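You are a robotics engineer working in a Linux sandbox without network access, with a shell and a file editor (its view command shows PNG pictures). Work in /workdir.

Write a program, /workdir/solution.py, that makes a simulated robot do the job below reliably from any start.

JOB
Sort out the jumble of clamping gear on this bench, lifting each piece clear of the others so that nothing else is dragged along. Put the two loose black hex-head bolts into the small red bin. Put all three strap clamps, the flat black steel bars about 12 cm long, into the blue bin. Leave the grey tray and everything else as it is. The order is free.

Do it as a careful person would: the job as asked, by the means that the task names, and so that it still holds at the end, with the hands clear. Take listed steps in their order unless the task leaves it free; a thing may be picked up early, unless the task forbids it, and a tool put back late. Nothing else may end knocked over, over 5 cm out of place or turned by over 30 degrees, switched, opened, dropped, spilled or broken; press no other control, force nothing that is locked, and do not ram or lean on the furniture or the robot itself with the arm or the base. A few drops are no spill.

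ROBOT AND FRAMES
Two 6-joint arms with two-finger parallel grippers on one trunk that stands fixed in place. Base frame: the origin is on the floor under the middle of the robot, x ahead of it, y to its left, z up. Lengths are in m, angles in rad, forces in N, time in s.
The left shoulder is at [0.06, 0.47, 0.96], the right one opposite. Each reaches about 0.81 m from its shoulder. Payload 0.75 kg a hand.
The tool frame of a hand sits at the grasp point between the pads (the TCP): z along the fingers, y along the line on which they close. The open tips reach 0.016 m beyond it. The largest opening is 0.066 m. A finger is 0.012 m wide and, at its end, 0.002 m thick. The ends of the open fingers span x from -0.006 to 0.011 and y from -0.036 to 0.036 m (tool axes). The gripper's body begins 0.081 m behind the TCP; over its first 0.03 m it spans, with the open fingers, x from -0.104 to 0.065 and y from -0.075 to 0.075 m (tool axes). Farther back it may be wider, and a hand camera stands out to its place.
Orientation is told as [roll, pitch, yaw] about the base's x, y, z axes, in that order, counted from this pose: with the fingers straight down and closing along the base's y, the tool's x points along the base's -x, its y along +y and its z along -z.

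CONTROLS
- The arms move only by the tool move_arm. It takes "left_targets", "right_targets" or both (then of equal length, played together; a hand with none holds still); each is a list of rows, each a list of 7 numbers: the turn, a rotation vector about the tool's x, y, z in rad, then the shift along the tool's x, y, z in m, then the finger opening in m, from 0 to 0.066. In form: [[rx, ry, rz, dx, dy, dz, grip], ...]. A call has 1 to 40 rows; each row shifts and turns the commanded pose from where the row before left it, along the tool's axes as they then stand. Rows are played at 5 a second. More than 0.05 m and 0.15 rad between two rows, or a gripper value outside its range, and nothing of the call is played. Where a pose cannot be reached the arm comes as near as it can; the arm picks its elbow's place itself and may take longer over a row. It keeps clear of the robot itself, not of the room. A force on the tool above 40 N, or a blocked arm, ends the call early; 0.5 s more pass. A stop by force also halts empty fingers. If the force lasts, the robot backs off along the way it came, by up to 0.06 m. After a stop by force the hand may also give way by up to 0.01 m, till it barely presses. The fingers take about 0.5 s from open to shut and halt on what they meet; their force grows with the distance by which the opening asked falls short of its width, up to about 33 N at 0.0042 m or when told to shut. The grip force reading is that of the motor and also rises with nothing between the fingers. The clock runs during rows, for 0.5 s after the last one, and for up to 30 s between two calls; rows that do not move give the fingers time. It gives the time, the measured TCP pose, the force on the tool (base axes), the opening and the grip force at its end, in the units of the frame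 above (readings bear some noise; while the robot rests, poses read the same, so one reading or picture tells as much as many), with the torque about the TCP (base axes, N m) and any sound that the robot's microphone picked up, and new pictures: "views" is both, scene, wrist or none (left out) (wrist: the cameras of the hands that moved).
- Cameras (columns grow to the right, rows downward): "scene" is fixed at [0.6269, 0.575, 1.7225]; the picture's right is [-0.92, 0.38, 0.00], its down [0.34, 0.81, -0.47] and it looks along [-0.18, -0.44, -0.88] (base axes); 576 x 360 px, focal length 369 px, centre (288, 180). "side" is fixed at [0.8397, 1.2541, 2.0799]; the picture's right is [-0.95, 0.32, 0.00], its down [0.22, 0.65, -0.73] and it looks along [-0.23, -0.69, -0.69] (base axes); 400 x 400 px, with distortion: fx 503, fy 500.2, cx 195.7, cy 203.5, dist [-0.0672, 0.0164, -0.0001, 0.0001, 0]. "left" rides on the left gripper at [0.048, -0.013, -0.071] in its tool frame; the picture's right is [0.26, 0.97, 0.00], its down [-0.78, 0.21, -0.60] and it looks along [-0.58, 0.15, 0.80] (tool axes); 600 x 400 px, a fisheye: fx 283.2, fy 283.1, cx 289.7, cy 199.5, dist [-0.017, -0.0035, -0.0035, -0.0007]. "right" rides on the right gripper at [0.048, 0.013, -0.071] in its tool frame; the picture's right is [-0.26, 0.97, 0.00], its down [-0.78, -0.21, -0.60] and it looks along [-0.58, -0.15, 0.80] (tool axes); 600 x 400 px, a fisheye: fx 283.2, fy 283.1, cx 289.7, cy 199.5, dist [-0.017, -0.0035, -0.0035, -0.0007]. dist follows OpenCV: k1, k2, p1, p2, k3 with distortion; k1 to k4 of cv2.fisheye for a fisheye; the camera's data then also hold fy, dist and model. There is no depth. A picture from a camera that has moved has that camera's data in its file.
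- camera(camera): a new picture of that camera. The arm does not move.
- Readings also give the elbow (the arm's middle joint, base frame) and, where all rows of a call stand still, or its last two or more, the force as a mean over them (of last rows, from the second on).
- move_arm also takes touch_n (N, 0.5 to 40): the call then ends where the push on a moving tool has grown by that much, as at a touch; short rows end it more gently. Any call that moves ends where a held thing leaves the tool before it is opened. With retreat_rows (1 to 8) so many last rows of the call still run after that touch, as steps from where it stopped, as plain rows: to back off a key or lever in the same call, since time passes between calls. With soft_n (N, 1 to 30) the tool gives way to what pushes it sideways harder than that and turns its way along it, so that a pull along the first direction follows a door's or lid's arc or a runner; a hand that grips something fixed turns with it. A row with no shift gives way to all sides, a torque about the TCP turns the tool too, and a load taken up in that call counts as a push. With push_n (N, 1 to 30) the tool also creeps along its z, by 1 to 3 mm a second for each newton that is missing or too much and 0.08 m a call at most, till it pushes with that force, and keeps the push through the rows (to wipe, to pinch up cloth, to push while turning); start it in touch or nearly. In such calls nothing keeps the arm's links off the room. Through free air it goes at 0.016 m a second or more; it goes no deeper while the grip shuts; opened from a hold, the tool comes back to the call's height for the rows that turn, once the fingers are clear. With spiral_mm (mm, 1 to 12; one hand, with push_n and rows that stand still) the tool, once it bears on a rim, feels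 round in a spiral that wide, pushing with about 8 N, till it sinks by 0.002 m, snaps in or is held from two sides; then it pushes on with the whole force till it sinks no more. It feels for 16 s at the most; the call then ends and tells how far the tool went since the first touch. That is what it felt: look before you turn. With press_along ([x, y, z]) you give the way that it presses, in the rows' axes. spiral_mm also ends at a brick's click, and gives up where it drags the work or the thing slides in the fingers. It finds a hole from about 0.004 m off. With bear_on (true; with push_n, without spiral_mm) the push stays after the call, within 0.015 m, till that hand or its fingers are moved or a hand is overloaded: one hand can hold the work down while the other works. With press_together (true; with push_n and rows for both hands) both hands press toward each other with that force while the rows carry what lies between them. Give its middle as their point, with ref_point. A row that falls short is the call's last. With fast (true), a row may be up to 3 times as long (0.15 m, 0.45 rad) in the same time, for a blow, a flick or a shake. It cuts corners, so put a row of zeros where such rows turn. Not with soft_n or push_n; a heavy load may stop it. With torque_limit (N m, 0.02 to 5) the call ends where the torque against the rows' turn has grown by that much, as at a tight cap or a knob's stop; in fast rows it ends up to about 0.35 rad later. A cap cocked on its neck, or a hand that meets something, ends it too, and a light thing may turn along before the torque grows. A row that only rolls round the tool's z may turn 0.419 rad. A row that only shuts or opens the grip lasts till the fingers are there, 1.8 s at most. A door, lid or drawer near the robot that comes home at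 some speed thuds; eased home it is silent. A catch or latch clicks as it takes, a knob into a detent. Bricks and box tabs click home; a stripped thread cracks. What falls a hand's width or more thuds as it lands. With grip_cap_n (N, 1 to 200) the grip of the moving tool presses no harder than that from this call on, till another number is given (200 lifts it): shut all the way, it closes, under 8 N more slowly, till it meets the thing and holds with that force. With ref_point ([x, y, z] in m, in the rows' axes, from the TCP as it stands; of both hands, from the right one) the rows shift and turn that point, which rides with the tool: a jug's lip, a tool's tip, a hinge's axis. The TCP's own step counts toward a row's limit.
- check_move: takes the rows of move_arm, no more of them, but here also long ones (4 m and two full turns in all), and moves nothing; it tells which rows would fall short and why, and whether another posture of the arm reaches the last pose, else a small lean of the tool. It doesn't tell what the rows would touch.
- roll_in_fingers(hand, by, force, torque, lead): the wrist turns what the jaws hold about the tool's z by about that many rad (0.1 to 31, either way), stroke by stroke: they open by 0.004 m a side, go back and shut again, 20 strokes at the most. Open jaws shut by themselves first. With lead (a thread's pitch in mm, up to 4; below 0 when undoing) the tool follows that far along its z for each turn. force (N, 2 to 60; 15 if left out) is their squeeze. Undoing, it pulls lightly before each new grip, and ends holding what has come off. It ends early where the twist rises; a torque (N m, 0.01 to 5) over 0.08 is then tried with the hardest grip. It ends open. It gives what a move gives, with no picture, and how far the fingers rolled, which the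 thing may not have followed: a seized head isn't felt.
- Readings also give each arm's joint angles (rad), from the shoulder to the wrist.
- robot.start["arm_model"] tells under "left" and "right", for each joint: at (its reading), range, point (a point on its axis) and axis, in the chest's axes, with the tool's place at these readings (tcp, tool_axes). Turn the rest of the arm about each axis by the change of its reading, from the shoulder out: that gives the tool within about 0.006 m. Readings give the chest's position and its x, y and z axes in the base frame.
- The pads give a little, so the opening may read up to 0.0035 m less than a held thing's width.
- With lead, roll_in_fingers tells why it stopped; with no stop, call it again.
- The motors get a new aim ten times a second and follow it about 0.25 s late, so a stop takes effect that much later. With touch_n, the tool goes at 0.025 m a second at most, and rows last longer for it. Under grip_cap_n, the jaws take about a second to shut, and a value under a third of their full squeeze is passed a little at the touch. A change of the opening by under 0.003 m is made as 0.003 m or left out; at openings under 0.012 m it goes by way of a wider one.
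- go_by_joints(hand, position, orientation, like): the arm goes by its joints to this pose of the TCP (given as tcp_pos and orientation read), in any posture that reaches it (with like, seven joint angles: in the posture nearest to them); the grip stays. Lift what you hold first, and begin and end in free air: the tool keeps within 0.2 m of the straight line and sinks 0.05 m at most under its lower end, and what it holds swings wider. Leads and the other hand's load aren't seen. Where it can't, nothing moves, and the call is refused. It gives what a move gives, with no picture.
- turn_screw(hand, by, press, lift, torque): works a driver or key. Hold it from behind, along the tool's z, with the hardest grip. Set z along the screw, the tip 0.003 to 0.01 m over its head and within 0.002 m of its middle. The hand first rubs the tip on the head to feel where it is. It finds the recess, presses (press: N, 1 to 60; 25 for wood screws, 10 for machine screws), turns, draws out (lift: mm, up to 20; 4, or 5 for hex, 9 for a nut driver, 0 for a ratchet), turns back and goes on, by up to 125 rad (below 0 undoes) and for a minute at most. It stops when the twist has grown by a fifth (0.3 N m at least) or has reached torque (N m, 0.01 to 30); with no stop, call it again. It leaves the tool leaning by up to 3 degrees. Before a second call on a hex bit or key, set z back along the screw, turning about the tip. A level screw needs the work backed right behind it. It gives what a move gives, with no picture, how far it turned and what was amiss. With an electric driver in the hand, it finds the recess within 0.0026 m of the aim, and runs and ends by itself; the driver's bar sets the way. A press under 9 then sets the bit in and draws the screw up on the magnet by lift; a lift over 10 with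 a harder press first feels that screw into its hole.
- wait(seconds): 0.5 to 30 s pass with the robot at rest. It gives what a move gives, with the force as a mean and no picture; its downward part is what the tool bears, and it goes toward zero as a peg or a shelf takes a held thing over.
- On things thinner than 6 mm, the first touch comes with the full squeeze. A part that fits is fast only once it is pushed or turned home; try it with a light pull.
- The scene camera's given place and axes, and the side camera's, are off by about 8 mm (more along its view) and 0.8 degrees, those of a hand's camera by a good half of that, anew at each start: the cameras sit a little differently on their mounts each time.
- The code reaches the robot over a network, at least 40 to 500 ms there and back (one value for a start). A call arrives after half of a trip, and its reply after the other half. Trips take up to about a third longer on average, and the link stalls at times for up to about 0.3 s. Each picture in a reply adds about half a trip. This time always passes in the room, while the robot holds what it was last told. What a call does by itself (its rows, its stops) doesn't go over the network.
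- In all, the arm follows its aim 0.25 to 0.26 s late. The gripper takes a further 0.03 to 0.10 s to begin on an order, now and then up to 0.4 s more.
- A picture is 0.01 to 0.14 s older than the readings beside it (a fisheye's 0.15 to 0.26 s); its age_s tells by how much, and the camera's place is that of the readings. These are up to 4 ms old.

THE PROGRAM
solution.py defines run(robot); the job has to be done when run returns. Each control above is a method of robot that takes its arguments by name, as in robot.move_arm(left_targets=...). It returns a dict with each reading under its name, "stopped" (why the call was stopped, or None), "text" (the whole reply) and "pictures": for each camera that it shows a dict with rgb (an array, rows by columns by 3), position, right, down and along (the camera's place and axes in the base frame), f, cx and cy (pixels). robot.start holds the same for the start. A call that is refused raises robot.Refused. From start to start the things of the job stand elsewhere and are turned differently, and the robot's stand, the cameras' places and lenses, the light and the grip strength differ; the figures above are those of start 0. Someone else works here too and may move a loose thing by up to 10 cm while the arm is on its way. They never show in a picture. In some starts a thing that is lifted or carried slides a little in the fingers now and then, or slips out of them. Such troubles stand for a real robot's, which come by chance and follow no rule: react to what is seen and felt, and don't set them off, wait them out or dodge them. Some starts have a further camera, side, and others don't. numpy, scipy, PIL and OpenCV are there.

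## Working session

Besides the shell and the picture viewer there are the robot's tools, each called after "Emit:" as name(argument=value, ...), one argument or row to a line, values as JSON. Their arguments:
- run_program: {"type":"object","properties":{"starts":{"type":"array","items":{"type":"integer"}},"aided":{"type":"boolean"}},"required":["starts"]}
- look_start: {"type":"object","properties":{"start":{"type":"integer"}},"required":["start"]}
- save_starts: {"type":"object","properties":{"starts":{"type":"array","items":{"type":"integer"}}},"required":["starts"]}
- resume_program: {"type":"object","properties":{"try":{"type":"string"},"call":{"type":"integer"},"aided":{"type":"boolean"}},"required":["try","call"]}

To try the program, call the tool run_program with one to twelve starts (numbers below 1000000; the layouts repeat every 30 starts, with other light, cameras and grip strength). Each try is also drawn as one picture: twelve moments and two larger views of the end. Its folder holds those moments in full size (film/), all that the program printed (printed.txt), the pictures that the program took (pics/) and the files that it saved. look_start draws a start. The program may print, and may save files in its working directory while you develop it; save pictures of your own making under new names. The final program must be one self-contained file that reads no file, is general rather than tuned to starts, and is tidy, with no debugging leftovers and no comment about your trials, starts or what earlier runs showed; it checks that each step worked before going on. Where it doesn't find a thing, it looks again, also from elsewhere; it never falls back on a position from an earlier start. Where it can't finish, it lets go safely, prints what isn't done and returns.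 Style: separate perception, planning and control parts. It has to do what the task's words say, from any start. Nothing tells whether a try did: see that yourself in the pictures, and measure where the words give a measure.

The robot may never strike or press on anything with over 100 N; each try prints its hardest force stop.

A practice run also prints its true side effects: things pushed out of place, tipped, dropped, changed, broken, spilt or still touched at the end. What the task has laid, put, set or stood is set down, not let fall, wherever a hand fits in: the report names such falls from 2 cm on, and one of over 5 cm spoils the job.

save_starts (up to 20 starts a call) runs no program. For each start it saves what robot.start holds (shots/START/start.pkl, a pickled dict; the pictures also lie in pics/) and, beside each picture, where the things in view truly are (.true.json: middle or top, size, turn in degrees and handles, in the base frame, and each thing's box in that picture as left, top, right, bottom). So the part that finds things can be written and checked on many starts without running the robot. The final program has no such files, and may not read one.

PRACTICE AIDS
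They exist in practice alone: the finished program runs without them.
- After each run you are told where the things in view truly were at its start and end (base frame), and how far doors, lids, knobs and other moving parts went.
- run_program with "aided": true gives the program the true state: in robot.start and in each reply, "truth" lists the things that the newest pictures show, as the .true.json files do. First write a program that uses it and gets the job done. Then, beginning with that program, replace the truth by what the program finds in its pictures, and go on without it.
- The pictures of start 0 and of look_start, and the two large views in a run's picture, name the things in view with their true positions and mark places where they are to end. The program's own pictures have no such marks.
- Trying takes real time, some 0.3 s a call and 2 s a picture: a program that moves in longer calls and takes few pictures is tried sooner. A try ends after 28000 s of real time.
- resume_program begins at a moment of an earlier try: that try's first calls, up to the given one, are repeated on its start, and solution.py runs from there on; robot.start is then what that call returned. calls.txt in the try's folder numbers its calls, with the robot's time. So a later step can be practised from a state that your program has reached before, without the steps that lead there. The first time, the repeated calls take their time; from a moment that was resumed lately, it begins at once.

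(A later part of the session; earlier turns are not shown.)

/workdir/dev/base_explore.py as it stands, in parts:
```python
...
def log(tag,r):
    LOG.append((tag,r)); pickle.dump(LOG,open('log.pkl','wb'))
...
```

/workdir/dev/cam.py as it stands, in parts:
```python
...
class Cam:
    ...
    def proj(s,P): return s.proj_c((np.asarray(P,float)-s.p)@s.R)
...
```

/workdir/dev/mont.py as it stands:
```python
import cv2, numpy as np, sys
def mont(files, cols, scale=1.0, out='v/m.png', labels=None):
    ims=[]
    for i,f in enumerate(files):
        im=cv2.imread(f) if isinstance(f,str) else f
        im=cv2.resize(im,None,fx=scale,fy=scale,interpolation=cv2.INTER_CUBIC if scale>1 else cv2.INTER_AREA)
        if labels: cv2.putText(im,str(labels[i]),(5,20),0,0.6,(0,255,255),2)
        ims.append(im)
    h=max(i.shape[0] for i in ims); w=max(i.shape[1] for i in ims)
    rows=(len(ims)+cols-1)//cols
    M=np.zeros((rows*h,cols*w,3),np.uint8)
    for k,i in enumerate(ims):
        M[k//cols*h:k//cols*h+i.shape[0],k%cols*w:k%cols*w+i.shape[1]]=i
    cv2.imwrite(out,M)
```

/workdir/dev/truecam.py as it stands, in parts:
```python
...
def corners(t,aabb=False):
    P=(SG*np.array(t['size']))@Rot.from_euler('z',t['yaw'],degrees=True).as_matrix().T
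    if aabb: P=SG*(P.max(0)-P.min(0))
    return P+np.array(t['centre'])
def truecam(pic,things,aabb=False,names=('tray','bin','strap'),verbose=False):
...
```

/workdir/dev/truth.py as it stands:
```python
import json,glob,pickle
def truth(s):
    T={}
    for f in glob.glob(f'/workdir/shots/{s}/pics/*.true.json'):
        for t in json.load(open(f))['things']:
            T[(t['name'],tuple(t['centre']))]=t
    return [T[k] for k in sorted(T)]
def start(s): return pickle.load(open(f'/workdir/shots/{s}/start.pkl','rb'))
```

View /workdir/v/a.png

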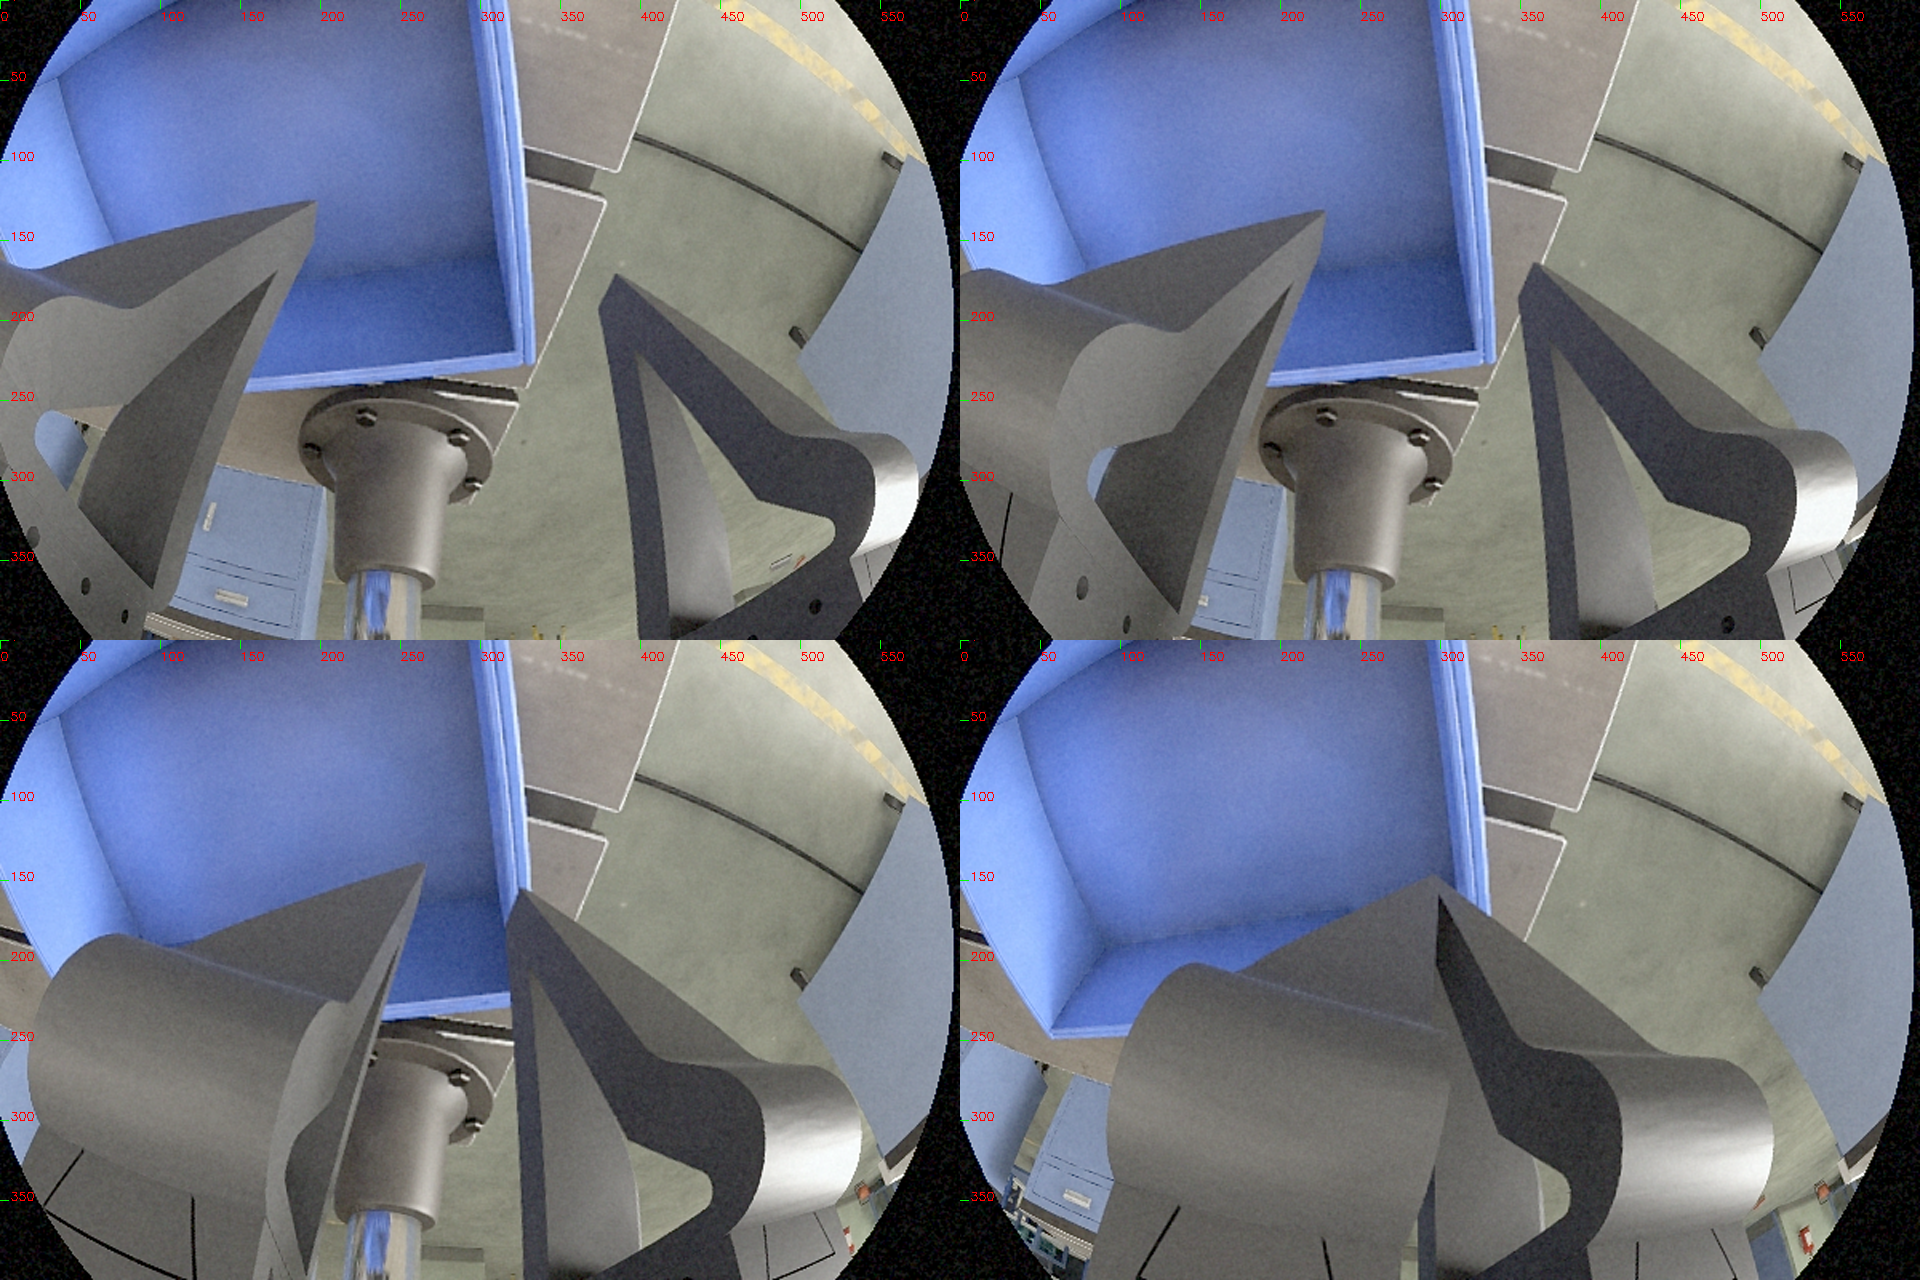

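```bash
cd /workdir; python3 - <<'E'
import sys; sys.path.insert(0,'dev')
from mont import *; from truth import *; from cam import *
DOWN=np.diag([-1.,1,-1])
ims=[]
for side in ('left','right'):
    A=[];P=[];Q=[]
    for s in range(30):
        d=start(s); c=Cam(d['pictures'][side]); A.append(c.rgb[...,::-1])
        R=Rot.from_euler('xyz',d[side+'_orientation']).as_matrix()@DOWN
        P.append(R.T@(c.p-d[side+'_tcp_pos'])); Q.append(R.T@c.R)
    m=Rot.from_matrix(Q).mean()
    print(side,np.mean(P,0).round(5),np.std(P,0).round(5),m.as_matrix().round(4).tolist(),np.degrees((Rot.from_matrix(Q)*m.inv()).as_rotvec().std(0)))
    ims.append((255*(np.mean(A,0)/255)**0.7).astype(np.uint8))
mont(ims,2,1.5,'v/a.png')
E
```

```text
left [ 0.04803 -0.01282 -0.07025] [0.00078 0.00063 0.00025] [[0.2561, -0.7756, -0.5769], [0.9666, 0.2054, 0.1529], [-0.0001, -0.5968, 0.8024]] [0.06639087 0.06377963 0.05896813]
right [ 0.04815  0.01283 -0.07038] [0.00068 0.0006  0.00021] [[-0.256, -0.7756, -0.577], [0.9667, -0.2058, -0.1524], [-0.0006, -0.5967, 0.8024]] [0.06954206 0.05904608 0.05157488]
```

View /workdir/v/a.png

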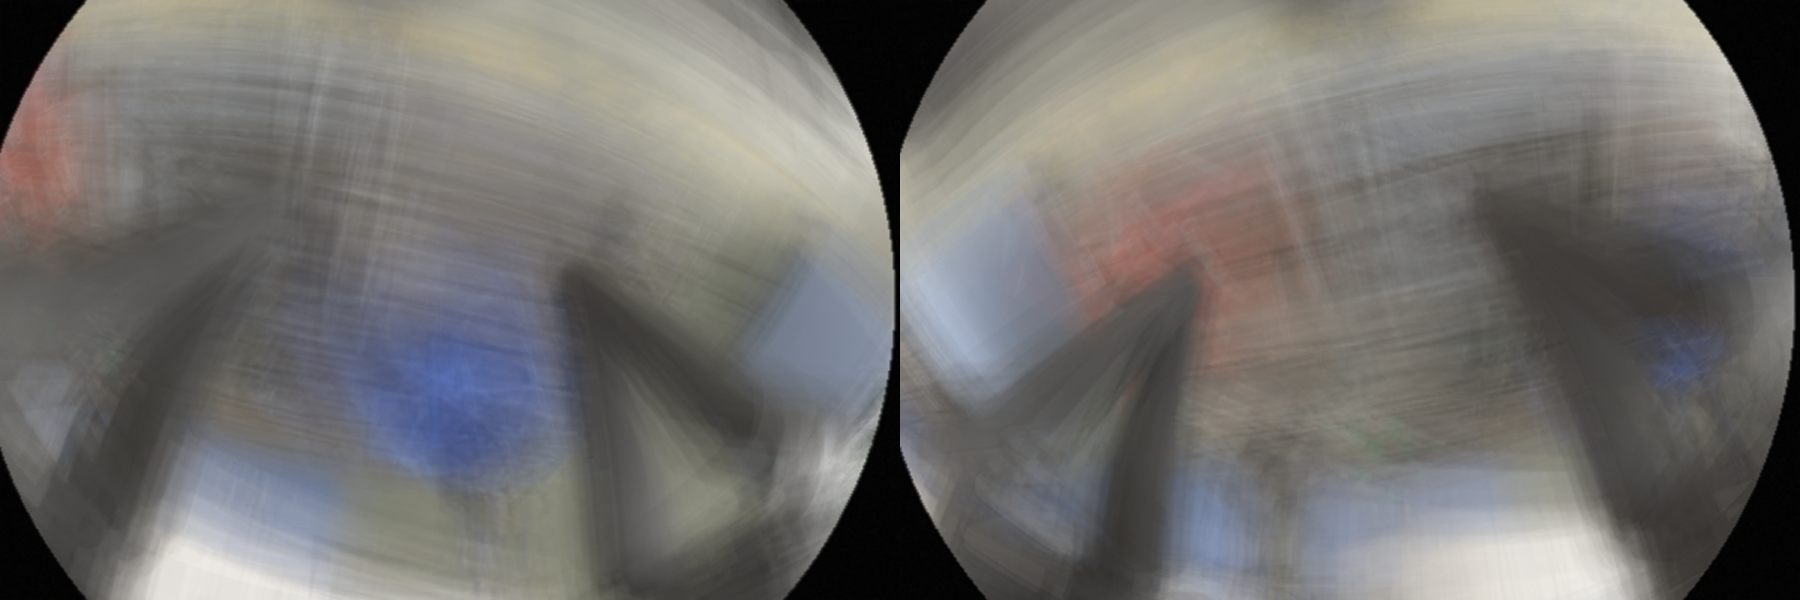

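```bash
cd /workdir; cat > dev/fingerfit0.py <<'E'
import sys; sys.path.insert(0,'dev')
from mont import *; from truth import *; from cam import *
from scipy.optimize import least_squares
obs=[]
def add(w,off,sg,**k):
    for n,p in k.items(): obs.append((w,sg,n,(np.array(p)-off+0.5)/1.6))
add(.0659,(0,0),-1,A=(317,202),B=(314,243),K=(133,308),W=(276,271),U=(124,405),V=(153,590),Ko=(45,268))
add(.0659,(0,0),1,A=(615,274),B=(599,312),K=(785,432),W=(638,356),U=(758,499),Ko=(845,430))
add(.0451,(960,0),-1,A=(1325,211),B=(1321,254),K=(1180,332),W=(1290,283),V=(1180,612),Ko=(1050,284))
add(.0451,(960,0),1,A=(1532,263),B=(1519,302),K=(1690,428),W=(1550,345),U=(1668,502),Ko=(1770,427))
add(.02,(0,640),-1,A=(426,863),K=(348,1002),Ko=(175,943))
add(.02,(0,640),1,A=(519,888),B=(508,929),K=(650,1057),W=(530,972),U=(628,1139),Ko=(760,1062))
add(0,(960,640),1,A=(1438,877),K=(1538,1045),Ko=(1660,1052),U=(1500,1134))
add(0,(960,640),-1,Ko=(1240,972))
N=['A','B','K','W','U','V','Ko']
X0=np.array([[.006,0,.016],[-.006,0,.016],[.02,0,-.03],[0,0,0],[.01,0,-.04],[-.02,0,-.05],[.02,.02,-.03]])
c=Cam(start(0)['pictures']['left']); R0=np.array([[0.2561, -0.7756, -0.5769], [0.9666, 0.2054, 0.1529], [-0.0001, -0.5968, 0.8024]]); p0=np.array([.0481,-.0128,-.0703])
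def res(x):
    c.p=p0+x[:3]; c.R=Rot.from_rotvec(x[3:6]).as_matrix()@R0; X=x[6:].reshape(-1,3); r=[]
    for w,sg,n,uv in obs:
        P=X[N.index(n)]; r+=list((c.proj([P[0],sg*(P[1]+w/2),P[2]])-uv)/(3 if n[0]=='K' else 1))
    return np.r_[r,x[:3]/.003,x[3:6]/.005,(X[:2,2]-.016)/.001,(X[0,0]+X[1,0])/.002]
s=least_squares(res,np.r_[np.zeros(6),X0.ravel()]); print(s.x[:6].round(4)); print(dict(zip(N,s.x[6:].reshape(-1,3).round(4).tolist()))); print(s.fun.round(1))
E
python3 dev/fingerfit0.py; python3 - <<'E'
import sys; sys.path.insert(0,'/workdir/dev')
from mont import *; from truth import *; from cam import *; from truecam import *
DOWN=np.diag([-1.,1,-1])
ims=[]
for s,cam,side,pl in [(4,'scene','left',0),(27,'scene','right',0),(11,'scene','left',0),(18,'scene','left',0),(15,'scene','left',0),(8,'scene','left',0)]:
    d=start(s); th=json.load(open(f'/workdir/shots/{s}/pics/000_{cam}.true.json'))['things']
    c=truecam(d['pictures'][cam],th,names=('tray','bin','holder'))
    R=Rot.from_euler('xyz',d[side+'_orientation']).as_matrix()@DOWN; k=1800
    u=np.arange(-0.17,0.17,1/k); w=np.arange(-0.29,0.05,1/k)
    X=d[side+'_tcp_pos']+u[None,:,None]*R[:,pl]+w[:,None,None]*R[:,2]
    uv=c.proj(X).astype(np.float32)-0.5
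    im=cv2.remap(c.rgb[...,::-1].copy(),uv[...,0],uv[...,1],cv2.INTER_CUBIC); im=(255*(im/255)**0.6).astype(np.uint8)
    for uu in np.arange(-0.15,0.16,0.05):
        x=int((uu-u[0])*k); cv2.line(im,(x,0),(x,len(w)),(0,255,0),1); cv2.putText(im,'%.2f'%uu,(x,12),0,0.45,(0,0,255))
    for ww in np.arange(-0.25,0.01,0.05):
        y=int(abs(ww-w[0])*k); cv2.line(im,(0,y),(len(u),y),(0,255,0),1); cv2.putText(im,'%.2f'%ww,(0,y),0,0.45,(0,0,255))
    ims.append(im)
mont(ims,3,1,'/workdir/v/a.png')
E
```

```text
[-0.0032  0.0002  0.002   0.0044 -0.0003 -0.0046]
{'A': [0.0051, 0.0004, 0.0167], 'B': [-0.0044, 0.0001, 0.015], 'K': [0.0166, 0.0059, -0.039], 'W': [-0.0002, 0.0019, -0.0045], 'U': [0.0091, 0.0051, -0.0448], 'V': [-0.0194, 0.0064, -0.0565], 'Ko': [0.0176, 0.0228, -0.0382]}
[ 0.6 -0.3 -0.9  1.   0.  -0.1 -0.9  1.7  1.9 -2.   0.3 -0.8 -2.  -0.4
 -0.1  0.  -0.2 -0.9 -0.6  0.4 -0.6 -1.5  1.2  1.6 -0.8  0.3  0.4  0.2
 -1.4  0.3 -0.1 -0.3  0.2  1.8 -0.3  0.8  0.3 -0.4  1.3 -0.3 -0.3 -0.9
  0.6  0.1  1.1 -0.9  0.1  0.3 -0.2  0.1 -0.8  0.9 -0.3 -0.2  1.7  0.8
  1.1  0.1 -1.1 -0.7  0.8  0.1  0.3 -1.3 -1.4  1.  -0.5 -0.3 -1.6 -0.2
 -1.3 -0.1  0.7  0.1  1.4  0.2 -0.7 -0.5 -1.1  0.1  0.7  0.9 -0.1 -0.9
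  0.7 -1.   0.4]
```

View /workdir/v/a.png

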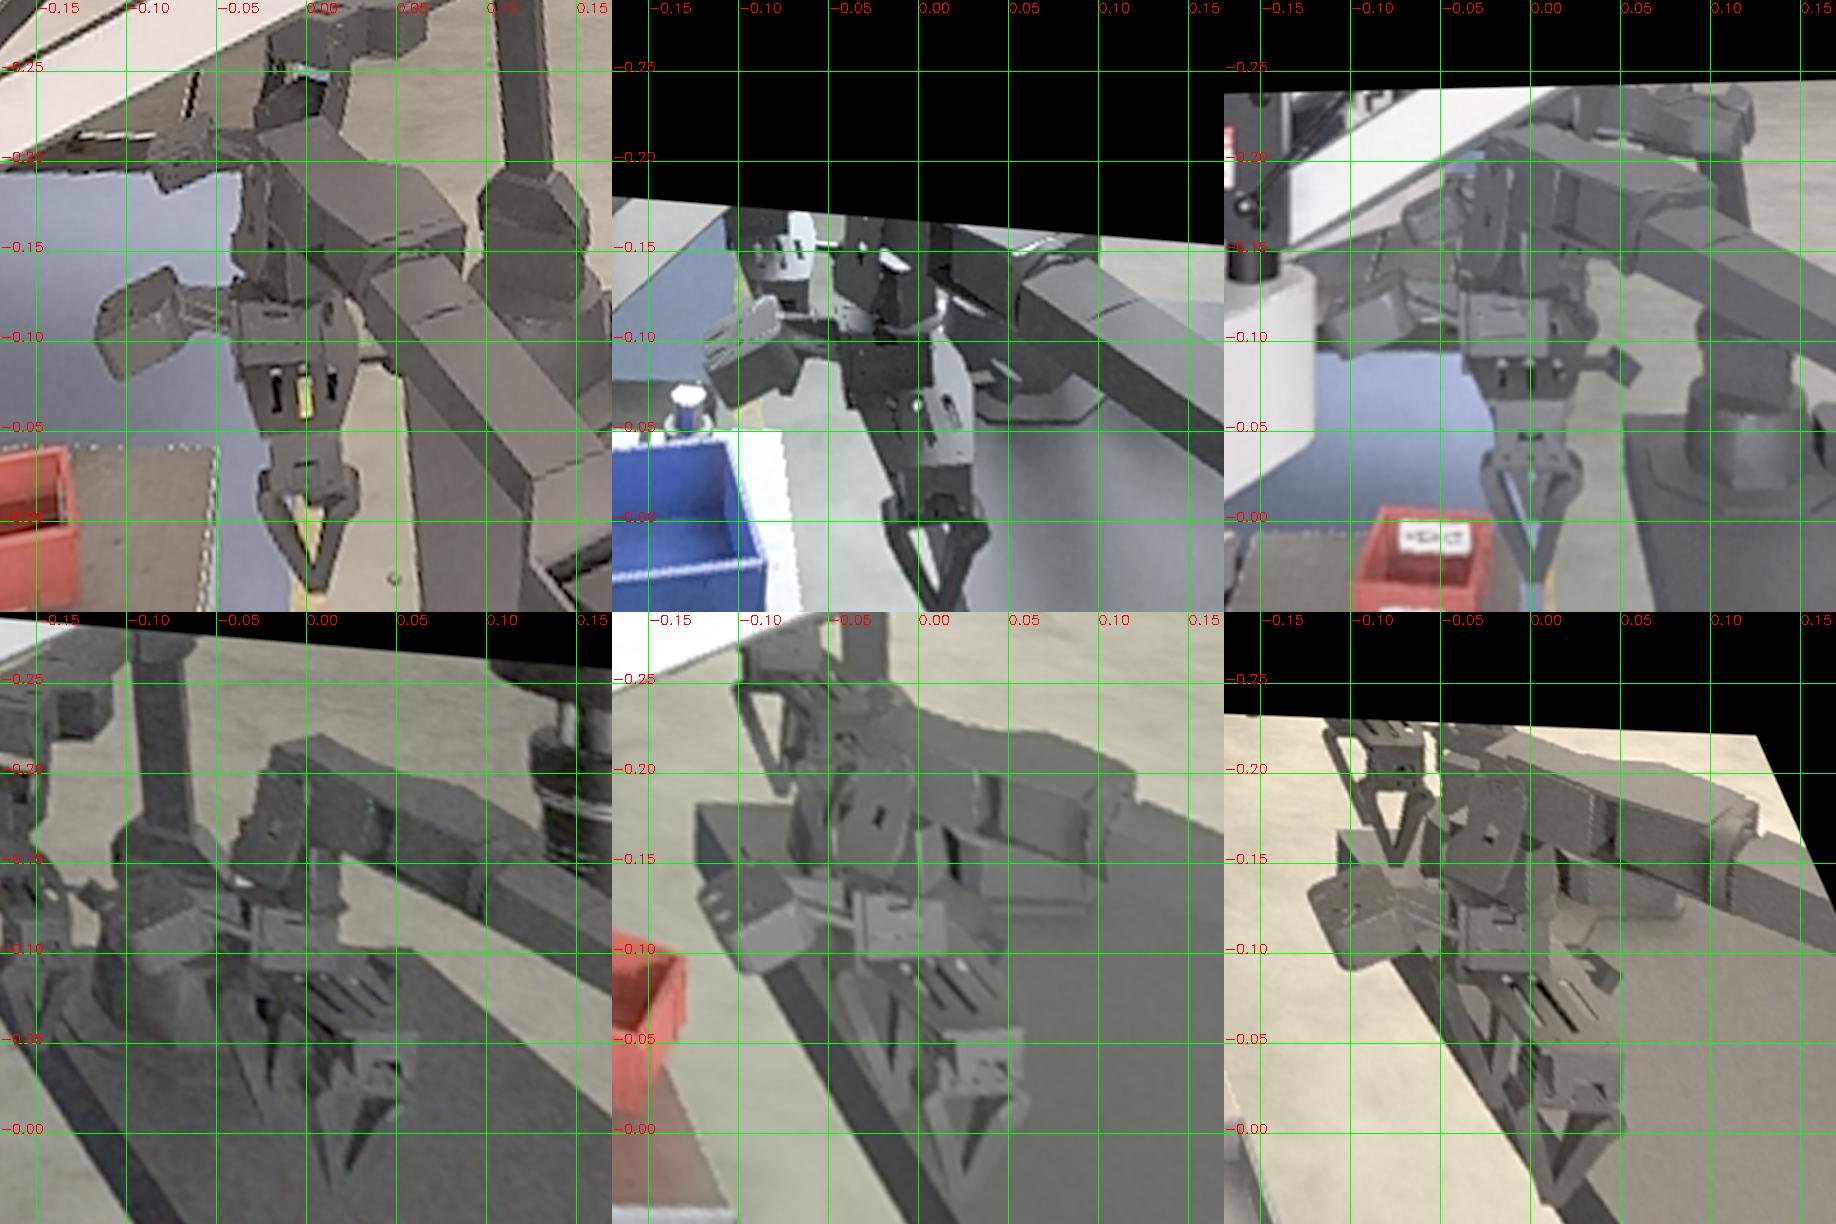

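```bash
cd /workdir
mkdir -p src; cat > src/10_geometry.py <<'E'
# --------------------------------------------------------------------------------------
# Geometry
# --------------------------------------------------------------------------------------

UP = np.array([0.0, 0.0, 1.0])
FINGERS_DOWN = np.diag([-1.0, 1.0, -1.0])


def unit(v):
    return v / (np.linalg.norm(v, axis=-1, keepdims=True) + 1e-12)


def turn(vector):
    return Rotation.from_rotvec(vector).as_matrix()


def turn_vector(matrix):
    return Rotation.from_matrix(matrix).as_rotvec()


def make_pose(position=(0.0, 0.0, 0.0), axes=np.eye(3)):
    """A 4 x 4 pose, or a stack of them."""
    position = np.asarray(position, float)
    pose = np.zeros(np.broadcast_shapes(position.shape[:-1], np.shape(axes)[:-2]) + (4, 4))
    pose[..., :3, :3], pose[..., :3, 3], pose[..., 3, 3] = axes, position, 1.0
    return pose


def inverse(pose):
    return np.linalg.inv(pose)


def carry(pose, points):
    """Points of a frame, told in the frame in which its pose (or stack of poses) is given."""
    return points @ np.swapaxes(pose[..., :3, :3], -1, -2) + pose[..., None, :3, 3]


def nudged(pose, twist):
    """The pose shifted by twist[:3] and turned about its own origin by twist[3:]."""
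    twist = np.asarray(twist, float)
    return make_pose(pose[..., :3, 3] + twist[..., :3], turn(twist[..., 3:]) @ pose[..., :3, :3])


def shifted(pose, shift):
    return make_pose(pose[..., :3, 3] + shift, pose[..., :3, :3])


def twist_between(a, b):
    return np.r_[b[:3, 3] - a[:3, 3], turn_vector(b[:3, :3] @ a[:3, :3].T)]


def gap_between(a, b):
    """Distance and angle from one pose to another."""
    twist = twist_between(a, b)
    return np.linalg.norm(twist[:3]), np.linalg.norm(twist[3:])


def box(xs, ys, zs):
    return np.array(list(itertools.product(xs, ys, zs)), float)


class Solid:
    """A convex body."""

    def __init__(self, corners):
        self.corners = np.asarray(corners, float)
        self.hull = ConvexHull(self.corners)
        planes = np.unique(self.hull.equations.round(6), axis=0)
        self.normals, self.offsets = planes[:, :3], planes[:, 3]

    def distance(self, points):
        """How far points lie outside at least; below zero inside."""
        return (points @ self.normals.T + self.offsets).max(-1)

    def hides(self, eye, points, grown=0.0):
        """Whether the body lies between the eye and each of the points."""
        height = self.normals @ eye + self.offsets - grown
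        slope = (points - eye) @ self.normals.T
        cross = -height / np.where(np.abs(slope) < 1e-9, 1e-9, slope)
        enter = np.where(slope <= -1e-9, cross, 0.0).max(-1)
        leave = np.where(slope > -1e-9, cross, 1.0).min(-1)
        return np.maximum(enter, 0.0) < np.minimum(leave, 1.0)

    def edges(self):
        """Each edge's two ends and the normals of its two faces."""
        hull = self.hull
        for i, others in enumerate(hull.neighbors):
            for k, j in enumerate(others):
                n, m = hull.equations[i, :3], hull.equations[j, :3]
                if j > i and n @ m < 0.9999:
                    a, b = self.corners[np.delete(hull.simplices[i], k)]
                    yield a, b, n, m


class Shape:
    """Convex solids, with points along the edges by which the shape is seen.

    tint names the measure of colour that is higher on the shape than around it, if any is.
    """

    def __init__(self, solids, spacing, tint=None, edges=None):
        self.solids, self.tint = [Solid(s) for s in solids], tint
        if edges is None:
            edges = [edge for solid in self.solids for edge in solid.edges()]
        rows = []
        for a, b, n, m in edges:
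            a, b = np.asarray(a, float), np.asarray(b, float)
            count = max(1, round(np.linalg.norm(b - a) / spacing))
            rows += [[a + (b - a) * (i + 0.5) / count, unit(b - a), n, m] for i in range(count)]
        self.points, self.tangents, *self.faces = np.array(rows, float).transpose(1, 0, 2)
        self.sharp = (self.faces[0] * self.faces[1]).sum(1) < 0.4
E
cat > src/00_head.py <<'E'
"""Sorts strap clamps and bolts from a tray into their bins."""
import itertools
from functools import cached_property

import cv2
import numpy as np
from scipy.spatial import ConvexHull
from scipy.spatial.transform import Rotation
E
cat > dev/shapefit.py <<'E'
# bundle of hand-picked corners -> first camera poses, then rectified views for measuring shapes
import sys; sys.path.insert(0,'dev')
from mont import *; from truth import *; from cam import *
from scipy.optimize import least_squares
L=pickle.load(open('runs/003_start0/log.pkl','rb'))
pic={'012':10,'014':12,'016':14,'021':18,'028':24,'035':30}
off={'012':(0,0),'014':(930,0),'016':(0,620),'021':(930,620),'028':(0,1240),'035':(930,1240)}
T=lambda sx,sy:np.array([.455+sx*.091,-.01+sy*.126,.811])
def Cl(x,sx,sy,top,e): return np.array([x+.001+sx*.009,.024+sy*.062,.799+top*e])
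def pts(e): return {
'012':[(T(-1,-1),(129,76)),(T(-1,1),(630,187)),(T(1,1),(499,421)),(Cl(.488,-1,-1,-1,e),(297,272)),(Cl(.488,1,-1,1,e),(281,324)),(Cl(.425,-1,-1,-1,e),(309,180))],
'014':[(T(-1,-1),(977,74)),(T(-1,1),(1650,222)),(T(1,1),(1455,489)),(Cl(.488,-1,-1,-1,e),(1201,319)),(Cl(.488,1,-1,1,e),(1182,388))],
'016':[(T(-1,-1),(137,694)),(T(-1,1),(819,905)),(Cl(.488,-1,-1,-1,e),(387,981)),(Cl(.488,1,-1,1,e),(376,1056)),(Cl(.425,-1,-1,-1,e),(423,868)),(Cl(.425,1,-1,1,e),(406,958))],
'028':[(T(-1,1),(556,1691)),(Cl(.488,1,-1,1,e),(289,1262)),(Cl(.488,-1,-1,-1,e),(375,1267)),(Cl(.425,1,-1,-1,e),(504,1296)),(Cl(.425,-1,-1,1,e),(579,1322)),(Cl(.425,-1,1,1,e),(474,1611)),(Cl(.488,-1,1,1,e),(321,1577))],
}
C={k:Cam(L[pic[k]][1]['pictures']['left']) for k in pts(0)}; P0={k:(c.p.copy(),c.R.copy()) for k,c in C.items()}
def res(x):
    r=[]
    for i,(k,v) in enumerate(pts(x[-1]).items()):
        c=C[k]; c.p=P0[k][0]+x[6*i:6*i+3]; c.R=Rot.from_rotvec(x[6*i+3:6*i+6]).as_matrix()@P0[k][1]
        for P,uv in v: r+=list(c.proj(P)-((np.array(uv)-off[k]+.5)/1.55-.5))
    return np.array(r)
s=least_squares(res,np.r_[np.zeros(24),.013]); print(s.fun.round(1),s.x[-1]); res(s.x)
for i in range(4): print((s.x[6*i:6*i+3]*1e3).round(1),np.degrees(s.x[6*i+3:6*i+6]).round(1))
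def rect(c,o,a,b,ua,ub,k,step=0.01):
    u=np.arange(*ua,1/k); w=np.arange(*ub,1/k); X=np.array(o)+u[None,:,None]*np.array(a)+w[:,None,None]*np.array(b)
    uv=c.proj(X).astype(np.float32); im=cv2.remap(c.rgb[...,::-1].copy(),uv[...,0],uv[...,1],cv2.INTER_CUBIC); im=(255*(im/255)**0.6).astype(np.uint8)
    for uu in np.arange(np.ceil(ua[0]/step),ua[1]/step)*step:
        x=int((uu-u[0])*k); cv2.putText(im,'%d'%round(uu*1e3),(x,12),0,0.4,(0,0,255))
        for ww in np.arange(np.ceil(ub[0]/step),ub[1]/step)*step:
            y=int((ww-w[0])*k); cv2.drawMarker(im,(x,y),(0,255,0),0,5); cv2.putText(im,'%d'%round(ww*1e3),(0,y),0,0.4,(0,0,255))
    return im
if __name__=='__main__':
    a=np.radians(-70)
    mont([rect(C['014'],(.417,.024,.799),(0,1,0),(0,0,-1),(-.075,.075),(-.035,.035),6000),
      rect(C['028'],(.425,.024,.819),(0,1,0),(1,0,0),(-.075,.075),(-.035,.035),6000),
      rect(C['016'],(.488,-.08,.791),(np.cos(a),np.sin(a),0),(.6,.35,.72),(-.05,.05),(-.025,.025),8000),
      rect(C['016'],(.455,-.01,.811),(0,1,0),(1,0,0),(-.14,-.04),(-.11,-.06),8000),
      rect(C['012'],(.455,-.01,.776),(0,1,0),(1,0,0),(-.3,.6),(-.2,.5),1000,.05),
      rect(C['028'],(.455,-.01,.811),(0,1,0),(1,0,0),(-.02,.14),(-.11,.11),3200)],2,1,'v/a.png')
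E
python3 dev/shapefit.py
```

```text
[ 1.4 -0.1  0.7  0.4  0.7 -1.1 -1.   1.   0.3 -0.1 -1.9 -0.2  0.8  0.2
  0.7 -0.1 -0.1 -0.8 -1.4  1.3  0.2 -0.6 -0.6  0.1 -0.1  0.2  0.5  1.9
 -0.8 -1.1  0.4  0.7  0.4 -1.6  0.3 -5.5  1.   2.   1.4 -1.7  4.7 -2.9
 -4.  -0.9 -4.9  6.5  1.8  2.3] 0.013345526616947639
[ 3.5 -7.1 -7.2] [ 0.3 -2.1  1.4]
[ 2.3 -5.3 -6.3] [-0.1 -2.3  1.1]
[ 1.4 -7.4 -7.5] [ 1.2 -3.1  2. ]
[-17.4 -15.9  -4.1] [ 5.5 -8.7  0.7]
```

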